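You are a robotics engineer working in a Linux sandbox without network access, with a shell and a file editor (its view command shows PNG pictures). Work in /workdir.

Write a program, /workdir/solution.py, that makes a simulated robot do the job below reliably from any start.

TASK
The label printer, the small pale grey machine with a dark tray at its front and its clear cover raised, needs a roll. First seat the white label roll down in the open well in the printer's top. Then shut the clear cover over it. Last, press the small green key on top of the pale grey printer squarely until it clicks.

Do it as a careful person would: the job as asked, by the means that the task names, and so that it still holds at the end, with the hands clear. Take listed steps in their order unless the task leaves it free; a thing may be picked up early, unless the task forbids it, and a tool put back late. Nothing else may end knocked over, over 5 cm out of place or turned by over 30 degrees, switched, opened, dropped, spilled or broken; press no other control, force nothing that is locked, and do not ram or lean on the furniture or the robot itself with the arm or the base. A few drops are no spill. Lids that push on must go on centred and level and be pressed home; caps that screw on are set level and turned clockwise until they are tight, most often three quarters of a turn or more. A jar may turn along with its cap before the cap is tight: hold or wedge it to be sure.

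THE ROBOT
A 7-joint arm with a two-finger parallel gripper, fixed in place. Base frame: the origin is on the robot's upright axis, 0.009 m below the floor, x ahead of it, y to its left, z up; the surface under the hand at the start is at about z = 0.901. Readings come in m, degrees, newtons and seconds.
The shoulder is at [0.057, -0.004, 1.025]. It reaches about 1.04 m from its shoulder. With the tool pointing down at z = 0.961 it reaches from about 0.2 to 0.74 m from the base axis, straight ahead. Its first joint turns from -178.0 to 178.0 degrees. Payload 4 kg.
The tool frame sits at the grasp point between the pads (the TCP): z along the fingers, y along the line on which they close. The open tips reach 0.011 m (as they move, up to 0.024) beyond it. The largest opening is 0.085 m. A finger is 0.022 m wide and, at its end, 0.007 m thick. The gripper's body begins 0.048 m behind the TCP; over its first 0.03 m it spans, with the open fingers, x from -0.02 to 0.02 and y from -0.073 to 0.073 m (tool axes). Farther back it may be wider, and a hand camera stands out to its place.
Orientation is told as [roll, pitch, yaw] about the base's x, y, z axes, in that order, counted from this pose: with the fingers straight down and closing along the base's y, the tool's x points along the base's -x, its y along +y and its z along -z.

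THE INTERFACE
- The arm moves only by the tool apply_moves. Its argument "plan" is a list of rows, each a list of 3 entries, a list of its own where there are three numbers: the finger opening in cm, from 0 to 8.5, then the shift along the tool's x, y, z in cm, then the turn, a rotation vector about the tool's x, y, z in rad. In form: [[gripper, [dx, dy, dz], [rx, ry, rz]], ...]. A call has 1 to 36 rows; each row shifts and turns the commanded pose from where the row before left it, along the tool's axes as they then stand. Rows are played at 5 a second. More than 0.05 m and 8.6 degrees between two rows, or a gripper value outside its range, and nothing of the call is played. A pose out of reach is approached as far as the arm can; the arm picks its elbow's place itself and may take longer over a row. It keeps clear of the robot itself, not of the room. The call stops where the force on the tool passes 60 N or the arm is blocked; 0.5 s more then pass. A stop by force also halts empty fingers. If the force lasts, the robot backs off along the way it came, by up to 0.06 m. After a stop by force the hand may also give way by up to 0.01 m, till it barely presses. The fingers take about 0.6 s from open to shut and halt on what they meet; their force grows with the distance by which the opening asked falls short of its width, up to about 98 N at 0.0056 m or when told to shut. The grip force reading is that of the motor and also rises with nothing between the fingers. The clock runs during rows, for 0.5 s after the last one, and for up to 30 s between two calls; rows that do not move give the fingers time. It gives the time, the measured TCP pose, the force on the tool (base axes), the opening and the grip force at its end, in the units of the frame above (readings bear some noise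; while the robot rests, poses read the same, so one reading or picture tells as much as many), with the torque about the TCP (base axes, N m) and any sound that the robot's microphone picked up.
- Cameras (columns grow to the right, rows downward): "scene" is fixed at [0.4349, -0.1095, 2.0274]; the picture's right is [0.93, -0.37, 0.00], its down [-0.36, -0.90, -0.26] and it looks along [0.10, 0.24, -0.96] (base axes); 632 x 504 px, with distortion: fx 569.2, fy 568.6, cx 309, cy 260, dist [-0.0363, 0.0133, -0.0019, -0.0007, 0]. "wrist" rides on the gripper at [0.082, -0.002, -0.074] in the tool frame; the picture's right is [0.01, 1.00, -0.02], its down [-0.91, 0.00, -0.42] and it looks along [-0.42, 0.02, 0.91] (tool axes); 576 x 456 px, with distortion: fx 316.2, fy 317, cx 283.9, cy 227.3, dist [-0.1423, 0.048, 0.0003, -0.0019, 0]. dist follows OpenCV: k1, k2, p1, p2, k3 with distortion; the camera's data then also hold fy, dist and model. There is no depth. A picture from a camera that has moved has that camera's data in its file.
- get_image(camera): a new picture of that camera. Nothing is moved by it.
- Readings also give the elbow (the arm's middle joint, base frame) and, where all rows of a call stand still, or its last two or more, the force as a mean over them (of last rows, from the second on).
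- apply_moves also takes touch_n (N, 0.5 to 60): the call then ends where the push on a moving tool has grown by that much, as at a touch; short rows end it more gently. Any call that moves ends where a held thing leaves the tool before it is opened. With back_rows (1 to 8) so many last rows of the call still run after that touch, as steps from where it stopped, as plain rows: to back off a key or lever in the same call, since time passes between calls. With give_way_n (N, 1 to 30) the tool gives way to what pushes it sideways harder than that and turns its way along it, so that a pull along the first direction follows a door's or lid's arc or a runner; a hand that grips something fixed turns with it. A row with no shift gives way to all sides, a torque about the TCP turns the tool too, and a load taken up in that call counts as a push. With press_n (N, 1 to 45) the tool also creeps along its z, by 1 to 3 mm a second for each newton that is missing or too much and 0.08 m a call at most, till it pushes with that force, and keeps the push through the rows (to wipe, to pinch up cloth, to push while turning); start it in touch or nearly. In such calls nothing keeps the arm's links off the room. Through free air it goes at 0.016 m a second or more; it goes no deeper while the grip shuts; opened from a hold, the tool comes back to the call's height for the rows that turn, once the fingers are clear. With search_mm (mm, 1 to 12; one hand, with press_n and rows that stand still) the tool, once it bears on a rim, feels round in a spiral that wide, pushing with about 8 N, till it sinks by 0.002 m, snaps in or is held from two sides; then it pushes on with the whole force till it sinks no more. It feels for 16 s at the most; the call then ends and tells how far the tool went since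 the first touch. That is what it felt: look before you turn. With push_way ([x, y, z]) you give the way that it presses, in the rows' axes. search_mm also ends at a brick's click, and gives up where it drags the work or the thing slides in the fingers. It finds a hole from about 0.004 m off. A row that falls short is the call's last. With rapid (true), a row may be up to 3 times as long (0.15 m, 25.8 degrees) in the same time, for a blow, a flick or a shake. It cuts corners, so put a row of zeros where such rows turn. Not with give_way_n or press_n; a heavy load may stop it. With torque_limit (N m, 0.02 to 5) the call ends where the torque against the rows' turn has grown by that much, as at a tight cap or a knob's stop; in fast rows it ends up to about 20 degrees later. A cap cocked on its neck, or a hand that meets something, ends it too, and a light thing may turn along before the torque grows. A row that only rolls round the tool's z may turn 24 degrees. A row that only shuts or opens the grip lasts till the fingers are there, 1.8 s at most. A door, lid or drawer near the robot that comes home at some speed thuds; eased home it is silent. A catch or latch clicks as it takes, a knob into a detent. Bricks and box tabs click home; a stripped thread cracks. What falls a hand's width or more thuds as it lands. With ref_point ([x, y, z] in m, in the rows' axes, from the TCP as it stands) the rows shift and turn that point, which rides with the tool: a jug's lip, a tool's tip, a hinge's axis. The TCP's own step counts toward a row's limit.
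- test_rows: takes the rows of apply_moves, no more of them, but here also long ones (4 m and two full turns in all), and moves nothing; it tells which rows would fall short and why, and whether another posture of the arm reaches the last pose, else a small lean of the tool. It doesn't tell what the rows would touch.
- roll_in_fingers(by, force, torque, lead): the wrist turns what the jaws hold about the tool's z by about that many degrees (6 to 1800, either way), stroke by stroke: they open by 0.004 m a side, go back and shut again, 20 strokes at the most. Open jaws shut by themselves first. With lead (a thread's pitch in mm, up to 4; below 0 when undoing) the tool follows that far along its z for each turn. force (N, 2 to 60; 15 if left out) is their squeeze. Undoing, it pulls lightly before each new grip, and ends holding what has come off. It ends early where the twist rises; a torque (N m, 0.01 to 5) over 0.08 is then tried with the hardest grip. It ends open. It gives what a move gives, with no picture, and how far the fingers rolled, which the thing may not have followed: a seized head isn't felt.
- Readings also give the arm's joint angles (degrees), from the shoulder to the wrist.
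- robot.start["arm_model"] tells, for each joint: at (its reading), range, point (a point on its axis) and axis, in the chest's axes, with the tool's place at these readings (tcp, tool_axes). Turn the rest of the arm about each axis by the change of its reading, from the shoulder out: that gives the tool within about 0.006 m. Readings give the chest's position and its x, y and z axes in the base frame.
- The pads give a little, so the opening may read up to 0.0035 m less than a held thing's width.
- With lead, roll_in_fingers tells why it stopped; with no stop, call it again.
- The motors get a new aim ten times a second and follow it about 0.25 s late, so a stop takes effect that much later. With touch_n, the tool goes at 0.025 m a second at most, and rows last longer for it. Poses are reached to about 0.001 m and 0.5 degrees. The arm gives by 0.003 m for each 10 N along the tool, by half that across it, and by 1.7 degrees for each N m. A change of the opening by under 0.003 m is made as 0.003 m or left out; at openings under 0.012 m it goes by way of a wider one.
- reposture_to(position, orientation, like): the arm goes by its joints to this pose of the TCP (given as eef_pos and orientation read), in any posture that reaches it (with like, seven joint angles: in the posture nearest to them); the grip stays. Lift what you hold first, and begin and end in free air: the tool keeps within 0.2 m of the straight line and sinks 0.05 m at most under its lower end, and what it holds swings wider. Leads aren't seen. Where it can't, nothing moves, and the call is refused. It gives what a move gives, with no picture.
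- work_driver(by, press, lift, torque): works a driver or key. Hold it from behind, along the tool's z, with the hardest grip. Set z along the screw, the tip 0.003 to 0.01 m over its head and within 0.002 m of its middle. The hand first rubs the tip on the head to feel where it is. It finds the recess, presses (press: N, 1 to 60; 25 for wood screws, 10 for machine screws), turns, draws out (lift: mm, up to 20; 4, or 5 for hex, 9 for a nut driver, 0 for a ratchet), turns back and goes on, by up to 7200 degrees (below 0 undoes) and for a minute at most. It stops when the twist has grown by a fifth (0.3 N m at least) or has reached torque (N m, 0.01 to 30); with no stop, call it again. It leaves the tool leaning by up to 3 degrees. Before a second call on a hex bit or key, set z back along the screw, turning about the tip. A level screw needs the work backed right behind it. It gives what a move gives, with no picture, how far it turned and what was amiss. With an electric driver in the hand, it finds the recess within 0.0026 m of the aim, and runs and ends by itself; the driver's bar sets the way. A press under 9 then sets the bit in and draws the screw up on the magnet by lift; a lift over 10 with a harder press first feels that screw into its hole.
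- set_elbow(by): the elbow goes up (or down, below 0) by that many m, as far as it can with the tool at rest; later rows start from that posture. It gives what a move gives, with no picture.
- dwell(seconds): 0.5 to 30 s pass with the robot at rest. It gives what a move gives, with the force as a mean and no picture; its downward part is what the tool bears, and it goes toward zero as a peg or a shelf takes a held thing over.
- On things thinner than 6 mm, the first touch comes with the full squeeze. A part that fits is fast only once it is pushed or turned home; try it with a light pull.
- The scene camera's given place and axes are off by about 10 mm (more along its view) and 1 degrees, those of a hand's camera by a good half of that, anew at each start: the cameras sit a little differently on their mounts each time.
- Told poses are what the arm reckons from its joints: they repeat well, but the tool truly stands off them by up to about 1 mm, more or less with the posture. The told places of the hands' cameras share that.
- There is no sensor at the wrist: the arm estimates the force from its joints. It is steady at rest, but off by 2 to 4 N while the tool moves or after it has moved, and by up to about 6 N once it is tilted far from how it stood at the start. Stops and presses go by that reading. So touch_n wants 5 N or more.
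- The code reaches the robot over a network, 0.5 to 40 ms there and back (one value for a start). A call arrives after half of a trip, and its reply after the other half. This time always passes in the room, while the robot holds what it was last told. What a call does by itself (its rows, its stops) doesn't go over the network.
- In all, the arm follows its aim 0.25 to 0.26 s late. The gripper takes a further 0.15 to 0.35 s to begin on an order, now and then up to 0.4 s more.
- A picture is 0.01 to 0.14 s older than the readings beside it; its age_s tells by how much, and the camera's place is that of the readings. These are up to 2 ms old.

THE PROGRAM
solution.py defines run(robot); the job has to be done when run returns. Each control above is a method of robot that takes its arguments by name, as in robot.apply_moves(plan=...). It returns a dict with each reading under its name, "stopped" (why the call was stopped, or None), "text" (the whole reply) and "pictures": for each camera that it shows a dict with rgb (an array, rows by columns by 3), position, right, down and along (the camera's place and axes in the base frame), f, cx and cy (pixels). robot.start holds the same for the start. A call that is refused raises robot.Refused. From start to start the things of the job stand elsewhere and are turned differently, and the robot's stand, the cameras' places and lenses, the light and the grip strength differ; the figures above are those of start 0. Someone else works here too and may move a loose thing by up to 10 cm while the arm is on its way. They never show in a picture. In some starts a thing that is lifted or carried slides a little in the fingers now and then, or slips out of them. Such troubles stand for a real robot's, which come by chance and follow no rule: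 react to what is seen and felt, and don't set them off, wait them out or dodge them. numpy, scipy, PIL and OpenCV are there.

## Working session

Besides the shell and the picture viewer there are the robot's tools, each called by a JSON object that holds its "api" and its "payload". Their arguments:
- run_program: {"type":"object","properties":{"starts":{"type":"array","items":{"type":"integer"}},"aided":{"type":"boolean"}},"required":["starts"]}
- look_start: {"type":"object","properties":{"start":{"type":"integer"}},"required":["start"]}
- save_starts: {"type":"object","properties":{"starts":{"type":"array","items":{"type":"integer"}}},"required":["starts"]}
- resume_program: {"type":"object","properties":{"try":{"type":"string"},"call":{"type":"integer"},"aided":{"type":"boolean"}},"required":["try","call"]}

Start 0 reads:
t: 0.0
eef_pos: [0.3702, -0.2731, 1.2083]
orientation: [0.0, 0.0, 0.0]
force: [0.0, 0.0, 0.0]
ft_torque: [0.0, 0.0, 0.0]
gripper_width: 0.0851
grasp_force: 0.1
joint angles: [-38.6, 15.2, 4.6, 58.8, -1.3, 106.1, -137.3]
elbow: [0.1429, -0.0729, 1.4309]
chest position: [-0.0, -0.0, 1.025]
chest axes: [[1.0, 0.0, 0.0], [0.0, 1.0, 0.0], [0.0, 0.0, 1.0]]
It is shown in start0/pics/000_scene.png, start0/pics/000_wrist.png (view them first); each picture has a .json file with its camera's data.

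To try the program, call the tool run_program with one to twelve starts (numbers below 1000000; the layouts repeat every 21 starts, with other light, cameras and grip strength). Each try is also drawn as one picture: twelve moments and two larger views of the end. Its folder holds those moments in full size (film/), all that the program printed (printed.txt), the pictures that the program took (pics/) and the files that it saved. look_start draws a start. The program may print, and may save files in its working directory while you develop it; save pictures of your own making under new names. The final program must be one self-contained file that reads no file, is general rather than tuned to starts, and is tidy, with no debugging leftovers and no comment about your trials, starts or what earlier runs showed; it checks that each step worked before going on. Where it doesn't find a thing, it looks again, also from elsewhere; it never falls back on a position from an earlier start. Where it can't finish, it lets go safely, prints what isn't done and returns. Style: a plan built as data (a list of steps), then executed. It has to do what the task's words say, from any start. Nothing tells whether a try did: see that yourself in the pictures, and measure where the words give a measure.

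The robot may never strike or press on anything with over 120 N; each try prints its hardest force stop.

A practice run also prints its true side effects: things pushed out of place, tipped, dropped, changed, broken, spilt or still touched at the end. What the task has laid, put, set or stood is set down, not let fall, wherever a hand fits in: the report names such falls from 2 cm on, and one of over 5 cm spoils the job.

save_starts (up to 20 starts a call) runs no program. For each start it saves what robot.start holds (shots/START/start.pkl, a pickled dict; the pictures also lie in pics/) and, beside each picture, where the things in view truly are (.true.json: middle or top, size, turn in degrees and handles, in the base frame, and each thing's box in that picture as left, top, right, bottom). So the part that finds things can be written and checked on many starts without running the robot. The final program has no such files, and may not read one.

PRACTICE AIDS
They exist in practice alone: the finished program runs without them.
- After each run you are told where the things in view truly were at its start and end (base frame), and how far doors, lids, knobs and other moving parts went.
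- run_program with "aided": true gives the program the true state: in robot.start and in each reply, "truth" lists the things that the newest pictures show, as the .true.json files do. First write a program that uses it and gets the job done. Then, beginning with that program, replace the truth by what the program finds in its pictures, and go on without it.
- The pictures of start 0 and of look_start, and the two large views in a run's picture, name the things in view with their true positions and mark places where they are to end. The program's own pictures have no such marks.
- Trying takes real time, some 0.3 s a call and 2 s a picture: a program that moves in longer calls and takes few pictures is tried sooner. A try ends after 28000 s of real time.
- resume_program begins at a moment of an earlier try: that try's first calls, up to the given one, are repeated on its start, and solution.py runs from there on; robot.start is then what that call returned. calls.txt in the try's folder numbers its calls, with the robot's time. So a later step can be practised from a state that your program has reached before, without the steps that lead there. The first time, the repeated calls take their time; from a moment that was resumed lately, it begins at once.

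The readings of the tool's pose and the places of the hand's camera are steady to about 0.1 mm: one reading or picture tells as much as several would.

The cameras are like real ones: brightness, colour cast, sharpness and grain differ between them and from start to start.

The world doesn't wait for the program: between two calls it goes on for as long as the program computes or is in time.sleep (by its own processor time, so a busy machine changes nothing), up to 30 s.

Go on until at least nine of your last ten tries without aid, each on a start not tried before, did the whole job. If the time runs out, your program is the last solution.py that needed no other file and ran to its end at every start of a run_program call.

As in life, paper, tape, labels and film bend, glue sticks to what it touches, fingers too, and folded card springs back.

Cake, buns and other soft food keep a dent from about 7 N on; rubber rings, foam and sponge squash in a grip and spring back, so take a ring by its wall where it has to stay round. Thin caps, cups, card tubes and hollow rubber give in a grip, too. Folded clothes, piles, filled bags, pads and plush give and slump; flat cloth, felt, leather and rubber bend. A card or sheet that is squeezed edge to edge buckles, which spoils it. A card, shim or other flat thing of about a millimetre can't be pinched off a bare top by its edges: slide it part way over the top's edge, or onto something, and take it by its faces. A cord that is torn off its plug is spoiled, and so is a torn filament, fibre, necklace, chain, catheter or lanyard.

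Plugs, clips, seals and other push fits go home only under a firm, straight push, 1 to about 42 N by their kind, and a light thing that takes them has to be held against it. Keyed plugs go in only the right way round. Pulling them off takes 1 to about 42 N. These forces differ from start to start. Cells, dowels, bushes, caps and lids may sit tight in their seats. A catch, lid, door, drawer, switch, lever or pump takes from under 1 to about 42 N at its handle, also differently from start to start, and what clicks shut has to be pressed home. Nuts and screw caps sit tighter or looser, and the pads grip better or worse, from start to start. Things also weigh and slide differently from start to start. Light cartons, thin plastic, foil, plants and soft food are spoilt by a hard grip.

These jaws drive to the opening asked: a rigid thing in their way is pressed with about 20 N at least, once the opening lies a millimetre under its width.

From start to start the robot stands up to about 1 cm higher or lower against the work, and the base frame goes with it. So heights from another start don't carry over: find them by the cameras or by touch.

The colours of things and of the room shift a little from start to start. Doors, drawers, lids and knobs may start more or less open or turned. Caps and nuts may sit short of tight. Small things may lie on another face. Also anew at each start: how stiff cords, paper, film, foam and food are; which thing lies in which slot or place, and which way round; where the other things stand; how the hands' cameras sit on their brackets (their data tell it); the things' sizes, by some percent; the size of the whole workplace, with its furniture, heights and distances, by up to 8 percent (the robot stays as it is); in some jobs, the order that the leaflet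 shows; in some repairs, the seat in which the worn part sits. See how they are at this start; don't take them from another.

```bash
cd /workdir; ls -laR . | head -50; cat start0/pics/*.json; nproc; python3 -c "import cv2, scipy, numpy; print(cv2.__version__, scipy.__version__, numpy.__version__)"; pip list 2>/dev/null
```

```text
.:
total 16
drwxr-xr-x  4 agent agent 4096 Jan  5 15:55 .
drwxr-xr-x 22 root  root  4096 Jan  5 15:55 ..
drwxr-xr-x  2 agent agent 4096 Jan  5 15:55 pics
drwxr-xr-x  3 agent agent 4096 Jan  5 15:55 start0

./pics:
total 8
drwxr-xr-x 2 agent agent 4096 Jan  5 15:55 .
drwxr-xr-x 4 agent agent 4096 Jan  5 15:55 ..

./start0:
total 12
drwxr-xr-x 3 agent agent 4096 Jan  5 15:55 .
drwxr-xr-x 4 agent agent 4096 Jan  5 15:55 ..
drwxr-xr-x 2 agent agent 4096 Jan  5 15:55 pics

./start0/pics:
total 908
drwxr-xr-x 2 agent agent   4096 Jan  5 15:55 .
drwxr-xr-x 3 agent agent   4096 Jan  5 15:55 ..
-rw-r--r-- 1 agent agent    278 Jan  1  1970 000_scene.json
-rw-r--r-- 1 agent agent 545145 Jan  1  1970 000_scene.png
-rw-r--r-- 1 agent agent    276 Jan  1  1970 000_wrist.json
-rw-r--r-- 1 agent agent 364470 Jan  1  1970 000_wrist.png
{"position": [0.4349, -0.1095, 2.0274], "right": [0.9284, -0.3716, 0.0], "down": [-0.3585, -0.8957, -0.263], "along": [0.0977, 0.2441, -0.9648], "f": 569.2, "cx": 309.0, "cy": 260.0, "fy": 568.6, "dist": [-0.0363, 0.0133, -0.0019, -0.0007, 0], "model": "radial", "age_s": 0.027}{"position": [0.2882, -0.2758, 1.2827], "right": [-0.0134, 0.9997, 0.0218], "down": [0.9079, 0.003, 0.4194], "along": [0.4192, 0.0253, -0.9075], "f": 316.2, "cx": 283.9, "cy": 227.3, "fy": 317.0, "dist": [-0.1423, 0.048, 0.0003, -0.0019, 0], "model": "radial", "age_s": 0.036}2
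4.12.0 1.16.1 2.3.5
```

View /workdir/start0/pics/000_scene.png

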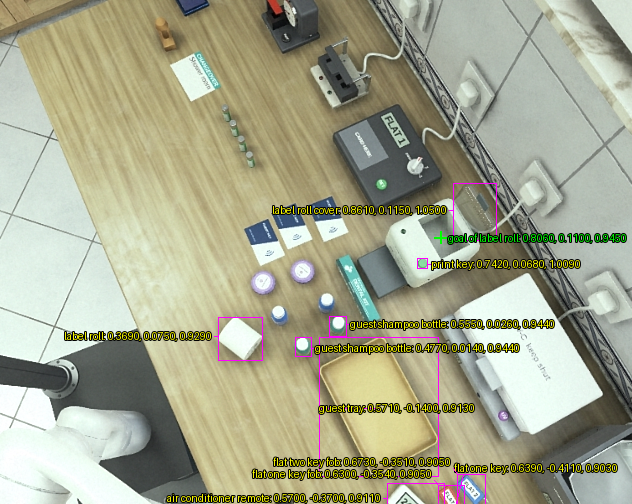

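View /workdir/start0/pics/000_wrist.png

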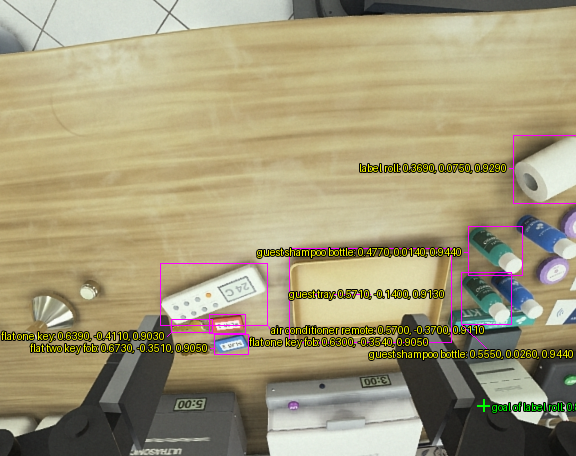

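{"api": "save_starts", "payload": {"starts": [0,1,2,3,4,5,6,7,8,9,10,11,12,13,14,15,16,17,18,19]}}

```text
shots/0: start.pkl, pics/000_scene.true.json, pics/000_wrist.true.json
shots/1: start.pkl, pics/000_scene.true.json, pics/000_wrist.true.json
shots/2: start.pkl, pics/000_scene.true.json, pics/000_wrist.true.json
shots/3: start.pkl, pics/000_scene.true.json, pics/000_wrist.true.json
shots/4: start.pkl, pics/000_scene.true.json, pics/000_wrist.true.json
shots/5: start.pkl, pics/000_scene.true.json, pics/000_wrist.true.json
shots/6: start.pkl, pics/000_scene.true.json, pics/000_wrist.true.json
shots/7: start.pkl, pics/000_scene.true.json, pics/000_wrist.true.json
shots/8: start.pkl, pics/000_scene.true.json, pics/000_wrist.true.json
shots/9: start.pkl, pics/000_scene.true.json, pics/000_wrist.true.json
shots/10: start.pkl, pics/000_scene.true.json, pics/000_wrist.true.json
shots/11: start.pkl, pics/000_scene.true.json, pics/000_wrist.true.json
shots/12: start.pkl, pics/000_scene.true.json, pics/000_wrist.true.json
shots/13: start.pkl, pics/000_scene.true.json, pics/000_wrist.true.json
shots/14: start.pkl, pics/000_scene.true.json, pics/000_wrist.true.json
shots/15: start.pkl, pics/000_scene.true.json, pics/000_wrist.true.json
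shots/16: start.pkl, pics/000_scene.true.json, pics/000_wrist.true.json
shots/17: start.pkl, pics/000_scene.true.json, pics/000_wrist.true.json
shots/18: start.pkl, pics/000_scene.true.json, pics/000_wrist.true.json
shots/19: start.pkl, pics/000_scene.true.json, pics/000_wrist.true.json
```

```bash
cd /workdir; ls shots/0/pics; cat shots/0/pics/000_scene.true.json; echo; python3 -c "
import pickle
d=pickle.load(open('shots/0/start.pkl','rb'))
for k,v in d.items():
    if k=='pictures':
        for c,p in v.items(): print(c,{a:(b if a!='rgb' else b.shape) for a,b in p.items()})
    else: print(k,v)
"
```

```text
000_scene.json
000_scene.png
000_scene.true.json
000_wrist.json
000_wrist.png
000_wrist.true.json
{"time_s": 0.0, "things": [{"name": "label roll", "centre": [0.369, 0.075, 0.929], "size": [0.064, 0.056, 0.056], "yaw": -59.0, "tilt": 0, "foot_top_z": [0.901, 0.957], "box": [218, 317, 262, 360]}, {"name": "label roll well", "top": [0.806, 0.11, 0.945], "size": [0.089, 0.064], "yaw": -85.0}, {"name": "label roll cover", "centre": [0.861, 0.115, 1.05], "handles": [[0.863, 0.115, 1.1]], "moves": "turns", "axis": [-0.09, 1.0, 0.0], "pivot": [0.85, 0.114, 1.007], "now": 91.5, "shut_open": [0.0, 100.0], "box": [453, 183, 496, 240]}, {"name": "print key", "centre": [0.742, 0.068, 1.009], "handles": [[0.742, 0.068, 1.012]], "moves": "slides", "axis": [0.0, 0.0, -1.0], "now": -0.0, "shut_open": [0.0, 0.003], "box": [417, 258, 427, 268]}, {"name": "air conditioner remote", "centre": [0.57, -0.37, 0.911], "size": [0.156, 0.046, 0.019], "yaw": -65.0, "tilt": 0, "foot_top_z": [0.901, 0.92], "box": [387, 483, 444, 522]}, {"name": "guest tray", "centre": [0.571, -0.14, 0.913], "size": [0.228, 0.145, 0.023], "yaw": -85.0, "tilt": 0, "foot_top_z": [0.901, 0.924], "box": [319, 337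, 438, 476]}, {"name": "guest shampoo bottle", "centre": [0.477, 0.014, 0.944], "size": [0.03, 0.03, 0.085], "yaw": -88.0, "tilt": 0, "foot_top_z": [0.901, 0.986], "box": [295, 337, 311, 356]}, {"name": "flat one key fob", "centre": [0.63, -0.354, 0.905], "moves": "turns", "axis": [0.99, 0.16, 0.0], "pivot": [0.634, -0.375, 0.904], "now": 0.0, "shut_open": [-100.0, 100.0], "box": [438, 485, 464, 517]}, {"name": "flat one key", "centre": [0.639, -0.411, 0.903], "size": [0.066, 0.025, 0.004], "yaw": -81.0, "tilt": 0, "foot_top_z": [0.901, 0.905], "box": [454, 511, 472, 522]}, {"name": "flat two key fob", "centre": [0.673, -0.351, 0.905], "moves": "turns", "axis": [0.95, 0.31, 0.0], "pivot": [0.68, -0.371, 0.904], "now": 0.0, "shut_open": [-100.0, 100.0], "box": [457, 474, 485, 505]}, {"name": "guest shampoo bottle", "centre": [0.555, 0.026, 0.944], "size": [0.03, 0.03, 0.085], "yaw": -89.0, "tilt": 0, "foot_top_z": [0.901, 0.986], "box": [329, 316, 346, 336]}]}
stopped None
text t: 0.0
eef_pos: [0.3702, -0.2731, 1.2083]
orientation: [0.0, 0.0, 0.0]
force: [0.0, 0.0, 0.0]
ft_torque: [0.0, 0.0, 0.0]
gripper_width: 0.0851
grasp_force: 0.1
joint angles: [-38.6, 15.2, 4.6, 58.8, -1.3, 106.1, -137.3]
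elbow: [0.1429, -0.0729, 1.4309]
chest position: [-0.0, -0.0, 1.025]
chest axes: [[1.0, 0.0, 0.0], [0.0, 1.0, 0.0], [0.0, 0.0, 1.0]]
t 0.0
eef_pos [0.3702, -0.2731, 1.2083]
orientation [0.0, 0.0, 0.0]
force [0.0, 0.0, 0.0]
ft_torque [0.0, 0.0, 0.0]
gripper_width 0.0851
grasp_force 0.1
joint angles [-38.6, 15.2, 4.6, 58.8, -1.3, 106.1, -137.3]
elbow [0.1429, -0.0729, 1.4309]
chest position [-0.0, -0.0, 1.025]
chest axes [[1.0, 0.0, 0.0], [0.0, 1.0, 0.0], [0.0, 0.0, 1.0]]
scene {'position': array([ 0.4349, -0.1095,  2.0274]), 'right': array([ 0.9284, -0.3716,  0.    ]), 'down': array([-0.3585, -0.8957, -0.263 ]), 'along': array([ 0.0977,  0.2441, -0.9648]), 'f': 569.2, 'cx': 309.0, 'cy': 260.0, 'fy': 568.6, 'dist': array([-0.0363,  0.0133, -0.0019, -0.0007,  0.    ]), 'model': 'radial', 'age_s': 0.027, 'rgb': (504, 632, 3)}
wrist {'position': array([ 0.2882, -0.2758,  1.2827]), 'right': array([-0.0134,  0.9997,  0.0218]), 'down': array([0.9079, 0.003 , 0.4194]), 'along': array([ 0.4192,  0.0253, -0.9075]), 'f': 316.2, 'cx': 283.9, 'cy': 227.3, 'fy': 317.0, 'dist': array([-0.1423,  0.048 ,  0.0003, -0.0019,  0.    ]), 'model': 'radial', 'age_s': 0.036, 'rgb': (456, 576, 3)}
arm_model {'at': [-38.56, 15.19, 4.61, 58.76, -1.25, 106.09, -137.33], 'range': [[-175.0, 175.0], [-126.0, 126.0], [-175.0, 175.0], [2.0, 145.0], [-175.0, 175.0], [-117.0, 117.0], [-175.0, 175.0]], 'point': [[0.06, 0.0, -0.1284], [0.0566, -0.0042, 0.0], [0.0958, -0.0436, 0.203], [0.1432, -0.0733, 0.4059], [0.2949, -0.2043, 0.4636], [0.3698, -0.2731, 0.4929], [0.37, -0.273, 0.3255]], 'axis': [[0.0, 0.0, 1.0], [0.6233, 0.782, 0.0], [-0.2049, 0.1633, -0.9651], [0.6819, 0.7311, -0.021], [-0.7066, 0.6511, -0.2771], [0.6776, 0.7354, 0.0], [0.0, 0.0, 1.0]], 'slides': [False, False, False, False, False, False, False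], 'tcp': [0.37, -0.273, 0.1834], 'tool_axes': [[-1.0, -0.0002, 0.0], [-0.0002, 1.0, 0.0], [0.0, 0.0, -1.0]]}
```

```bash
cd /workdir; cat > summ.py <<'E'
import json,pickle,sys,glob,os
for s in sorted(int(x) for x in os.listdir('shots')):
    d=pickle.load(open(f'shots/{s}/start.pkl','rb'))
    T={}
    for c in ('wrist','scene'):
        for t in json.load(open(f'shots/{s}/pics/000_{c}.true.json'))['things']:
            T[t['name']]=t
    print(s,'eef',d['eef_pos'],d['orientation'],'cam',d['pictures']['scene']['position'], 'sh',d['arm_model']['point'][1], d['chest position'])
    for n in ('label roll','label roll well','label roll cover','print key'):
        t=T.get(n)
        print('    ',n,{k:v for k,v in t.items() if k not in('name','box','moves')} if t else None)
E
python3 summ.py
python3 -c "
from PIL import Image
for k in range(5):
    im=Image.new('RGB',(632*2,504*2))
    for i in range(4):
        im.paste(Image.open(f'shots/{k*4+i}/pics/000_scene.png'),((i%2)*632,(i//2)*504))
    im.save(f'pics/m{k}.png')
"
```

```text
0 eef [0.3702, -0.2731, 1.2083] [0.0, 0.0, 0.0] cam [ 0.4349 -0.1095  2.0274] sh [0.0566, -0.0042, 0.0] [-0.0, -0.0, 1.025]
     label roll {'centre': [0.369, 0.075, 0.929], 'size': [0.064, 0.056, 0.056], 'yaw': -59.0, 'tilt': 0, 'foot_top_z': [0.901, 0.957]}
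     label roll well {'top': [0.806, 0.11, 0.945], 'size': [0.089, 0.064], 'yaw': -85.0}
     label roll cover {'centre': [0.861, 0.115, 1.05], 'handles': [[0.863, 0.115, 1.1]], 'axis': [-0.09, 1.0, 0.0], 'pivot': [0.85, 0.114, 1.007], 'now': 91.5, 'shut_open': [0.0, 100.0]}
     print key {'centre': [0.742, 0.068, 1.009], 'handles': [[0.742, 0.068, 1.012]], 'axis': [0.0, 0.0, -1.0], 'now': -0.0, 'shut_open': [0.0, 0.003]}
1 eef [0.4561, 0.0574, 1.1049] [0.0, 0.0, 0.0] cam [ 0.5526 -0.1867  1.8598] sh [0.0567, -0.0042, 0.0] [-0.0002, -0.0, 1.0248]
     label roll {'centre': [0.372, -0.039, 0.839], 'size': [0.059, 0.052, 0.052], 'yaw': -133.0, 'tilt': 0, 'foot_top_z': [0.814, 0.865]}
     label roll well {'top': [0.756, -0.052, 0.854], 'size': [0.082, 0.059], 'yaw': -92.0}
     label roll cover {'centre': [0.81, -0.055, 0.949], 'handles': [[0.817, -0.055, 0.995]], 'axis': [0.04, 1.0, 0.0], 'pivot': [0.796, -0.054, 0.911], 'now': 97.5, 'shut_open': [0.0, 100.0]}
     print key {'centre': [0.691, -0.083, 0.913], 'handles': [[0.691, -0.083, 0.916]], 'axis': [0.0, 0.0, -1.0], 'now': -0.0, 'shut_open': [0.0, 0.003]}
2 eef [0.4131, -0.2025, 1.1314] [0.1, -0.1, 0.0] cam [0.523  0.2489 1.8739] sh [0.059, -0.0053, 0.0] [0.0001, -0.0001, 1.0249]
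     label roll {'centre': [0.366, 0.031, 0.863], 'size': [0.06, 0.052, 0.052], 'yaw': -68.0, 'tilt': 0, 'foot_top_z': [0.837, 0.89]}
     label roll well {'top': [0.784, 0.044, 0.878], 'size': [0.083, 0.06], 'yaw': -88.0}
     label roll cover {'centre': [0.84, 0.046, 0.974], 'handles': [[0.849, 0.046, 1.02]], 'axis': [-0.04, 1.0, 0.0], 'pivot': [0.824, 0.045, 0.936], 'now': 100.0, 'shut_open': [0.0, 100.0]}
     print key {'centre': [0.721, 0.008, 0.938], 'handles': [[0.721, 0.008, 0.941]], 'axis': [0.0, 0.0, -1.0], 'now': -0.0, 'shut_open': [0.0, 0.003]}
3 eef [0.2577, -0.2743, 1.1479] [0.0, 0.0, 0.0] cam [ 0.1198 -0.4334  1.865 ] sh [0.0557, -0.0032, 0.0] [0.0, -0.0003, 1.0247]
     label roll {'centre': [0.212, -0.316, 0.821], 'size': [0.058, 0.051, 0.051], 'yaw': 127.0, 'tilt': 0, 'foot_top_z': [0.795, 0.846]}
     label roll well {'top': [0.485, -0.66, 0.835], 'size': [0.081, 0.058], 'yaw': -141.0}
     label roll cover {'centre': [0.515, -0.698, 0.93], 'handles': [[0.516, -0.699, 0.975]], 'axis': [0.78, 0.63, 0.0], 'pivot': [0.509, -0.691, 0.891], 'now': 90.3, 'shut_open': [0.0, 100.0]}
     print key {'centre': [0.42, -0.633, 0.893], 'handles': [[0.42, -0.633, 0.896]], 'axis': [0.0, 0.0, -1.0], 'now': -0.0, 'shut_open': [0.0, 0.003]}
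4 eef [0.3754, 0.0235, 1.2114] [0.0, 0.0, 0.0] cam [ 0.4404 -0.2797  1.9735] sh [0.0646, 0.0028, 0.0] [-0.0002, 0.0001, 1.0246]
     label roll {'centre': [0.333, -0.047, 0.93], 'size': [0.065, 0.057, 0.057], 'yaw': -162.0, 'tilt': 0, 'foot_top_z': [0.902, 0.959]}
     label roll well {'top': [0.762, -0.081, 0.946], 'size': [0.09, 0.065], 'yaw': -97.0}
     label roll cover {'centre': [0.823, -0.088, 1.051], 'handles': [[0.832, -0.089, 1.1]], 'axis': [0.12, 0.99, 0.0], 'pivot': [0.806, -0.086, 1.009], 'now': 100.0, 'shut_open': [0.0, 100.0]}
     print key {'centre': [0.689, -0.109, 1.011], 'handles': [[0.689, -0.109, 1.014]], 'axis': [0.0, 0.0, -1.0], 'now': -0.0, 'shut_open': [0.0, 0.003]}
5 eef [0.323, -0.193, 1.189] [0.0, 0.0, -0.1] cam [0.3064 0.347  2.1263] sh [0.0586, -0.0052, 0.0] [0.0001, -0.0001, 1.0248]
     label roll {'centre': [0.433, -0.017, 0.826], 'size': [0.058, 0.05, 0.05], 'yaw': 43.0, 'tilt': 0, 'foot_top_z': [0.801, 0.851]}
     label roll well {'top': [0.808, 0.048, 0.84], 'size': [0.08, 0.058], 'yaw': -85.0}
     label roll cover {'centre': [0.858, 0.052, 0.934], 'handles': [[0.861, 0.053, 0.979]], 'axis': [-0.09, 1.0, 0.0], 'pivot': [0.847, 0.051, 0.896], 'now': 93.3, 'shut_open': [0.0, 100.0]}
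     print key {'centre': [0.75, 0.009, 0.898], 'handles': [[0.75, 0.009, 0.901]], 'axis': [0.0, 0.0, -1.0], 'now': -0.0, 'shut_open': [0.0, 0.003]}
6 eef [0.3603, -0.2853, 1.1587] [0.0, 0.0, -0.1] cam [0.4423 0.1031 1.815 ] sh [0.0569, -0.0044, 0.0] [0.0, 0.0, 1.0248]
     label roll {'centre': [0.402, -0.097, 0.813], 'size': [0.057, 0.05, 0.05], 'yaw': -177.0, 'tilt': 0, 'foot_top_z': [0.788, 0.838]}
     label roll well {'top': [0.798, -0.11, 0.827], 'size': [0.08, 0.057], 'yaw': -94.0}
     label roll cover {'centre': [0.845, -0.114, 0.921], 'handles': [[0.845, -0.114, 0.966]], 'axis': [0.07, 1.0, 0.0], 'pivot': [0.836, -0.113, 0.883], 'now': 89.8, 'shut_open': [0.0, 100.0]}
     print key {'centre': [0.734, -0.139, 0.884], 'handles': [[0.734, -0.139, 0.887]], 'axis': [0.0, 0.0, -1.0], 'now': -0.0, 'shut_open': [0.0, 0.003]}
7 eef [0.3722, -0.2691, 1.2018] [0.0, 0.0, 0.1] cam [ 0.534  -0.0602  2.0035] sh [0.0568, -0.0043, 0.0] [-0.0001, -0.0, 1.0248]
     label roll {'centre': [0.371, -0.043, 0.922], 'size': [0.065, 0.056, 0.056], 'yaw': -81.0, 'tilt': 0, 'foot_top_z': [0.894, 0.95]}
     label roll well {'top': [0.802, -0.036, 0.938], 'size': [0.09, 0.065], 'yaw': -89.0}
     label roll cover {'centre': [0.859, -0.036, 1.043], 'handles': [[0.863, -0.036, 1.093]], 'axis': [-0.01, 1.0, 0.0], 'pivot': [0.846, -0.036, 1.0], 'now': 94.0, 'shut_open': [0.0, 100.0]}
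     print key {'centre': [0.734, -0.073, 1.002], 'handles': [[0.734, -0.073, 1.005]], 'axis': [0.0, 0.0, -1.0], 'now': -0.0, 'shut_open': [0.0, 0.003]}
8 eef [0.4085, 0.1779, 1.2029] [0.0, 0.0, 0.0] cam [0.5822 0.215  1.9956] sh [0.0611, -0.0053, 0.0] [0.0, 0.0001, 1.0249]
     label roll {'centre': [0.303, -0.022, 0.924], 'size': [0.064, 0.056, 0.056], 'yaw': -66.0, 'tilt': 0, 'foot_top_z': [0.896, 0.952]}
     label roll well {'top': [0.765, -0.088, 0.94], 'size': [0.089, 0.064], 'yaw': -95.0}
     label roll cover {'centre': [0.825, -0.094, 1.043], 'handles': [[0.835, -0.094, 1.092]], 'axis': [0.09, 1.0, 0.0], 'pivot': [0.808, -0.092, 1.002], 'now': 100.0, 'shut_open': [0.0, 100.0]}
     print key {'centre': [0.694, -0.118, 1.004], 'handles': [[0.694, -0.118, 1.007]], 'axis': [0.0, 0.0, -1.0], 'now': -0.0, 'shut_open': [0.0, 0.003]}
9 eef [0.1196, -0.3563, 1.2339] [0.0, 0.2, 0.0] cam [-0.2542 -0.4711  1.9773] sh [0.055, -0.002, 0.0] [-0.0, 0.0002, 1.0249]
     label roll {'centre': [0.007, -0.334, 0.951], 'size': [0.066, 0.058, 0.058], 'yaw': -7.0, 'tilt': 0, 'foot_top_z': [0.922, 0.979]}
     label roll well {'top': [0.043, -0.764, 0.967], 'size': [0.092, 0.066], 'yaw': -173.0}
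     label roll cover {'centre': [0.05, -0.826, 1.073], 'handles': [[0.051, -0.836, 1.123]], 'axis': [0.99, 0.12, 0.0], 'pivot': [0.048, -0.809, 1.031], 'now': 100.0, 'shut_open': [0.0, 100.0]}
     print key {'centre': [-0.002, -0.699, 1.032], 'handles': [[-0.002, -0.699, 1.036]], 'axis': [0.0, 0.0, -1.0], 'now': -0.0, 'shut_open': [0.0, 0.003]}
10 eef [0.2678, 0.2646, 1.2153] [0.1, -0.1, 0.0] cam [0.4526 0.0266 1.9126] sh [0.0644, -0.0031, 0.0] [0.0, 0.0001, 1.0249]
     label roll {'centre': [0.405, 0.053, 0.856], 'size': [0.06, 0.052, 0.052], 'yaw': -57.0, 'tilt': 0, 'foot_top_z': [0.829, 0.882]}
     label roll well {'top': [0.812, 0.05, 0.87], 'size': [0.083, 0.06], 'yaw': -86.0}
     label roll cover {'centre': [0.862, 0.053, 0.968], 'handles': [[0.863, 0.053, 1.014]], 'axis': [-0.07, 1.0, 0.0], 'pivot': [0.853, 0.052, 0.928], 'now': 90.5, 'shut_open': [0.0, 100.0]}
     print key {'centre': [0.751, 0.012, 0.929], 'handles': [[0.751, 0.012, 0.933]], 'axis': [0.0, 0.0, -1.0], 'now': -0.0, 'shut_open': [0.0, 0.003]}
11 eef [0.3467, 0.3015, 1.1961] [-0.1, 0.0, 0.0] cam [ 0.2852 -0.1744  1.9581] sh [0.064, -0.0036, 0.0] [0.0, -0.0001, 1.0248]
     label roll {'centre': [0.271, 0.066, 0.917], 'size': [0.064, 0.056, 0.056], 'yaw': 2.0, 'tilt': 0, 'foot_top_z': [0.889, 0.945]}
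     label roll well {'top': [0.75, 0.027, 0.932], 'size': [0.089, 0.064], 'yaw': -90.0}
     label roll cover {'centre': [0.804, 0.027, 1.038], 'handles': [[0.805, 0.027, 1.088]], 'axis': [0.01, 1.0, 0.0], 'pivot': [0.794, 0.027, 0.995], 'now': 90.3, 'shut_open': [0.0, 100.0]}
     print key {'centre': [0.681, -0.009, 0.996], 'handles': [[0.681, -0.009, 1.0]], 'axis': [0.0, 0.0, -1.0], 'now': -0.0, 'shut_open': [0.0, 0.003]}
12 eef [0.3664, -0.0859, 1.1843] [0.0, 0.0, 0.0] cam [ 0.5459 -0.0094  1.8327] sh [0.06, -0.0054, 0.0] [0.0001, -0.0, 1.0247]
     label roll {'centre': [0.388, -0.095, 0.813], 'size': [0.057, 0.05, 0.05], 'yaw': 138.0, 'tilt': 0, 'foot_top_z': [0.788, 0.838]}
     label roll well {'top': [0.749, -0.122, 0.827], 'size': [0.08, 0.057], 'yaw': -95.0}
     label roll cover {'centre': [0.8, -0.127, 0.92], 'handles': [[0.806, -0.127, 0.965]], 'axis': [0.09, 1.0, 0.0], 'pivot': [0.788, -0.126, 0.883], 'now': 96.4, 'shut_open': [0.0, 100.0]}
     print key {'centre': [0.685, -0.149, 0.884], 'handles': [[0.685, -0.149, 0.887]], 'axis': [0.0, 0.0, -1.0], 'now': -0.0, 'shut_open': [0.0, 0.003]}
13 eef [0.3647, -0.0897, 1.1946] [-0.3, 0.1, 0.2] cam [0.2359 0.2054 1.8262] sh [0.0601, -0.0054, 0.0] [0.0001, -0.0001, 1.0246]
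     label roll {'centre': [0.356, -0.056, 0.852], 'size': [0.06, 0.052, 0.052], 'yaw': -77.0, 'tilt': 0, 'foot_top_z': [0.826, 0.878]}
     label roll well None
     label roll cover {'centre': [0.797, -0.073, 0.965], 'handles': [[0.798, -0.073, 1.011]], 'axis': [0.08, 1.0, 0.0], 'pivot': [0.787, -0.072, 0.924], 'now': 90.5, 'shut_open': [0.0, 100.0]}
     print key {'centre': [0.68, -0.097, 0.926], 'handles': [[0.68, -0.097, 0.929]], 'axis': [0.0, 0.0, -1.0], 'now': -0.0, 'shut_open': [0.0, 0.003]}
14 eef [0.4181, -0.0709, 1.1144] [0.0, 0.0, 0.0] cam [0.5047 0.2273 1.8474] sh [0.0619, -0.005, 0.0] [-0.0001, -0.0001, 1.0247]
     label roll {'centre': [0.437, 0.023, 0.849], 'size': [0.059, 0.052, 0.052], 'yaw': -153.0, 'tilt': 0, 'foot_top_z': [0.823, 0.875]}
     label roll well {'top': [0.802, -0.025, 0.863], 'size': [0.082, 0.059], 'yaw': -94.0}
     label roll cover {'centre': [0.851, -0.029, 0.96], 'handles': [[0.853, -0.029, 1.006]], 'axis': [0.07, 1.0, 0.0], 'pivot': [0.842, -0.028, 0.921], 'now': 91.2, 'shut_open': [0.0, 100.0]}
     print key {'centre': [0.737, -0.055, 0.922], 'handles': [[0.737, -0.055, 0.925]], 'axis': [0.0, 0.0, -1.0], 'now': -0.0, 'shut_open': [0.0, 0.003]}
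15 eef [0.3424, 0.1567, 1.1569] [0.0, -0.1, 0.1] cam [0.3903 0.1174 1.9081] sh [0.0615, -0.0052, 0.0] [0.0002, 0.0001, 1.0249]
     label roll {'centre': [0.336, -0.015, 0.851], 'size': [0.06, 0.052, 0.052], 'yaw': 154.0, 'tilt': 0, 'foot_top_z': [0.825, 0.877]}
     label roll well {'top': [0.75, -0.027, 0.866], 'size': [0.083, 0.06], 'yaw': -89.0}
     label roll cover {'centre': [0.798, -0.026, 0.964], 'handles': [[0.798, -0.026, 1.011]], 'axis': [-0.02, 1.0, 0.0], 'pivot': [0.79, -0.026, 0.923], 'now': 88.7, 'shut_open': [0.0, 100.0]}
     print key {'centre': [0.687, -0.062, 0.925], 'handles': [[0.687, -0.062, 0.928]], 'axis': [0.0, 0.0, -1.0], 'now': -0.0, 'shut_open': [0.0, 0.003]}
16 eef [0.3511, -0.1353, 1.2065] [0.1, 0.0, 0.0] cam [0.295  0.1817 1.852 ] sh [0.0601, -0.0054, 0.0] [0.0002, -0.0001, 1.0247]
     label roll {'centre': [0.377, -0.002, 0.853], 'size': [0.059, 0.052, 0.052], 'yaw': 2.0, 'tilt': 0, 'foot_top_z': [0.827, 0.878]}
     label roll well {'top': [0.79, -0.005, 0.867], 'size': [0.082, 0.059], 'yaw': -89.0}
     label roll cover {'centre': [0.841, -0.004, 0.963], 'handles': [[0.843, -0.004, 1.009]], 'axis': [-0.02, 1.0, 0.0], 'pivot': [0.83, -0.004, 0.924], 'now': 92.4, 'shut_open': [0.0, 100.0]}
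     print key {'centre': [0.728, -0.04, 0.926], 'handles': [[0.728, -0.04, 0.929]], 'axis': [0.0, 0.0, -1.0], 'now': -0.0, 'shut_open': [0.0, 0.003]}
17 eef [0.3642, -0.0956, 1.2494] [-0.1, -0.1, 0.1] cam [0.2738 0.2017 1.9956] sh [0.0616, -0.0051, 0.0] [-0.0001, 0.0, 1.0246]
     label roll {'centre': [0.366, 0.014, 0.964], 'size': [0.067, 0.058, 0.058], 'yaw': -41.0, 'tilt': 0, 'foot_top_z': [0.935, 0.993]}
     label roll well {'top': [0.808, 0.06, 0.98], 'size': [0.093, 0.067], 'yaw': -83.0}
     label roll cover {'centre': [0.863, 0.067, 1.09], 'handles': [[0.863, 0.067, 1.142]], 'axis': [-0.12, 0.99, 0.0], 'pivot': [0.853, 0.066, 1.045], 'now': 89.2, 'shut_open': [0.0, 100.0]}
     print key {'centre': [0.742, 0.014, 1.047], 'handles': [[0.742, 0.014, 1.05]], 'axis': [0.0, 0.0, -1.0], 'now': -0.0, 'shut_open': [0.0, 0.003]}
18 eef [0.3749, -0.0399, 1.2293] [-0.2, 0.0, 0.1] cam [0.2561 0.1657 1.9154] sh [0.0651, -0.0017, 0.0] [-0.0002, -0.0001, 1.0249]
     label roll {'centre': [0.398, 0.016, 0.91], 'size': [0.064, 0.056, 0.056], 'yaw': 126.0, 'tilt': 0, 'foot_top_z': [0.882, 0.939]}
     label roll well None
     label roll cover {'centre': [0.854, -0.056, 1.03], 'handles': [[0.861, -0.057, 1.08]], 'axis': [0.1, 0.99, 0.0], 'pivot': [0.84, -0.055, 0.988], 'now': 96.5, 'shut_open': [0.0, 100.0]}
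     print key {'centre': [0.725, -0.079, 0.99], 'handles': [[0.725, -0.079, 0.993]], 'axis': [0.0, 0.0, -1.0], 'now': -0.0, 'shut_open': [0.0, 0.003]}
19 eef [0.4032, -0.2212, 1.1155] [0.0, -0.1, 0.0] cam [0.2587 0.0318 1.8717] sh [0.0592, -0.0053, 0.0] [-0.0, -0.0001, 1.0249]
     label roll {'centre': [0.372, 0.01, 0.849], 'size': [0.059, 0.052, 0.052], 'yaw': 115.0, 'tilt': 0, 'foot_top_z': [0.823, 0.875]}
     label roll well {'top': [0.78, 0.013, 0.864], 'size': [0.082, 0.059], 'yaw': -88.0}
     label roll cover {'centre': [0.828, 0.015, 0.961], 'handles': [[0.827, 0.015, 1.008]], 'axis': [-0.03, 1.0, 0.0], 'pivot': [0.82, 0.014, 0.921], 'now': 88.0, 'shut_open': [0.0, 100.0]}
     print key {'centre': [0.718, -0.023, 0.923], 'handles': [[0.718, -0.023, 0.926]], 'axis': [0.0, 0.0, -1.0], 'now': -0.0, 'shut_open': [0.0, 0.003]}
```

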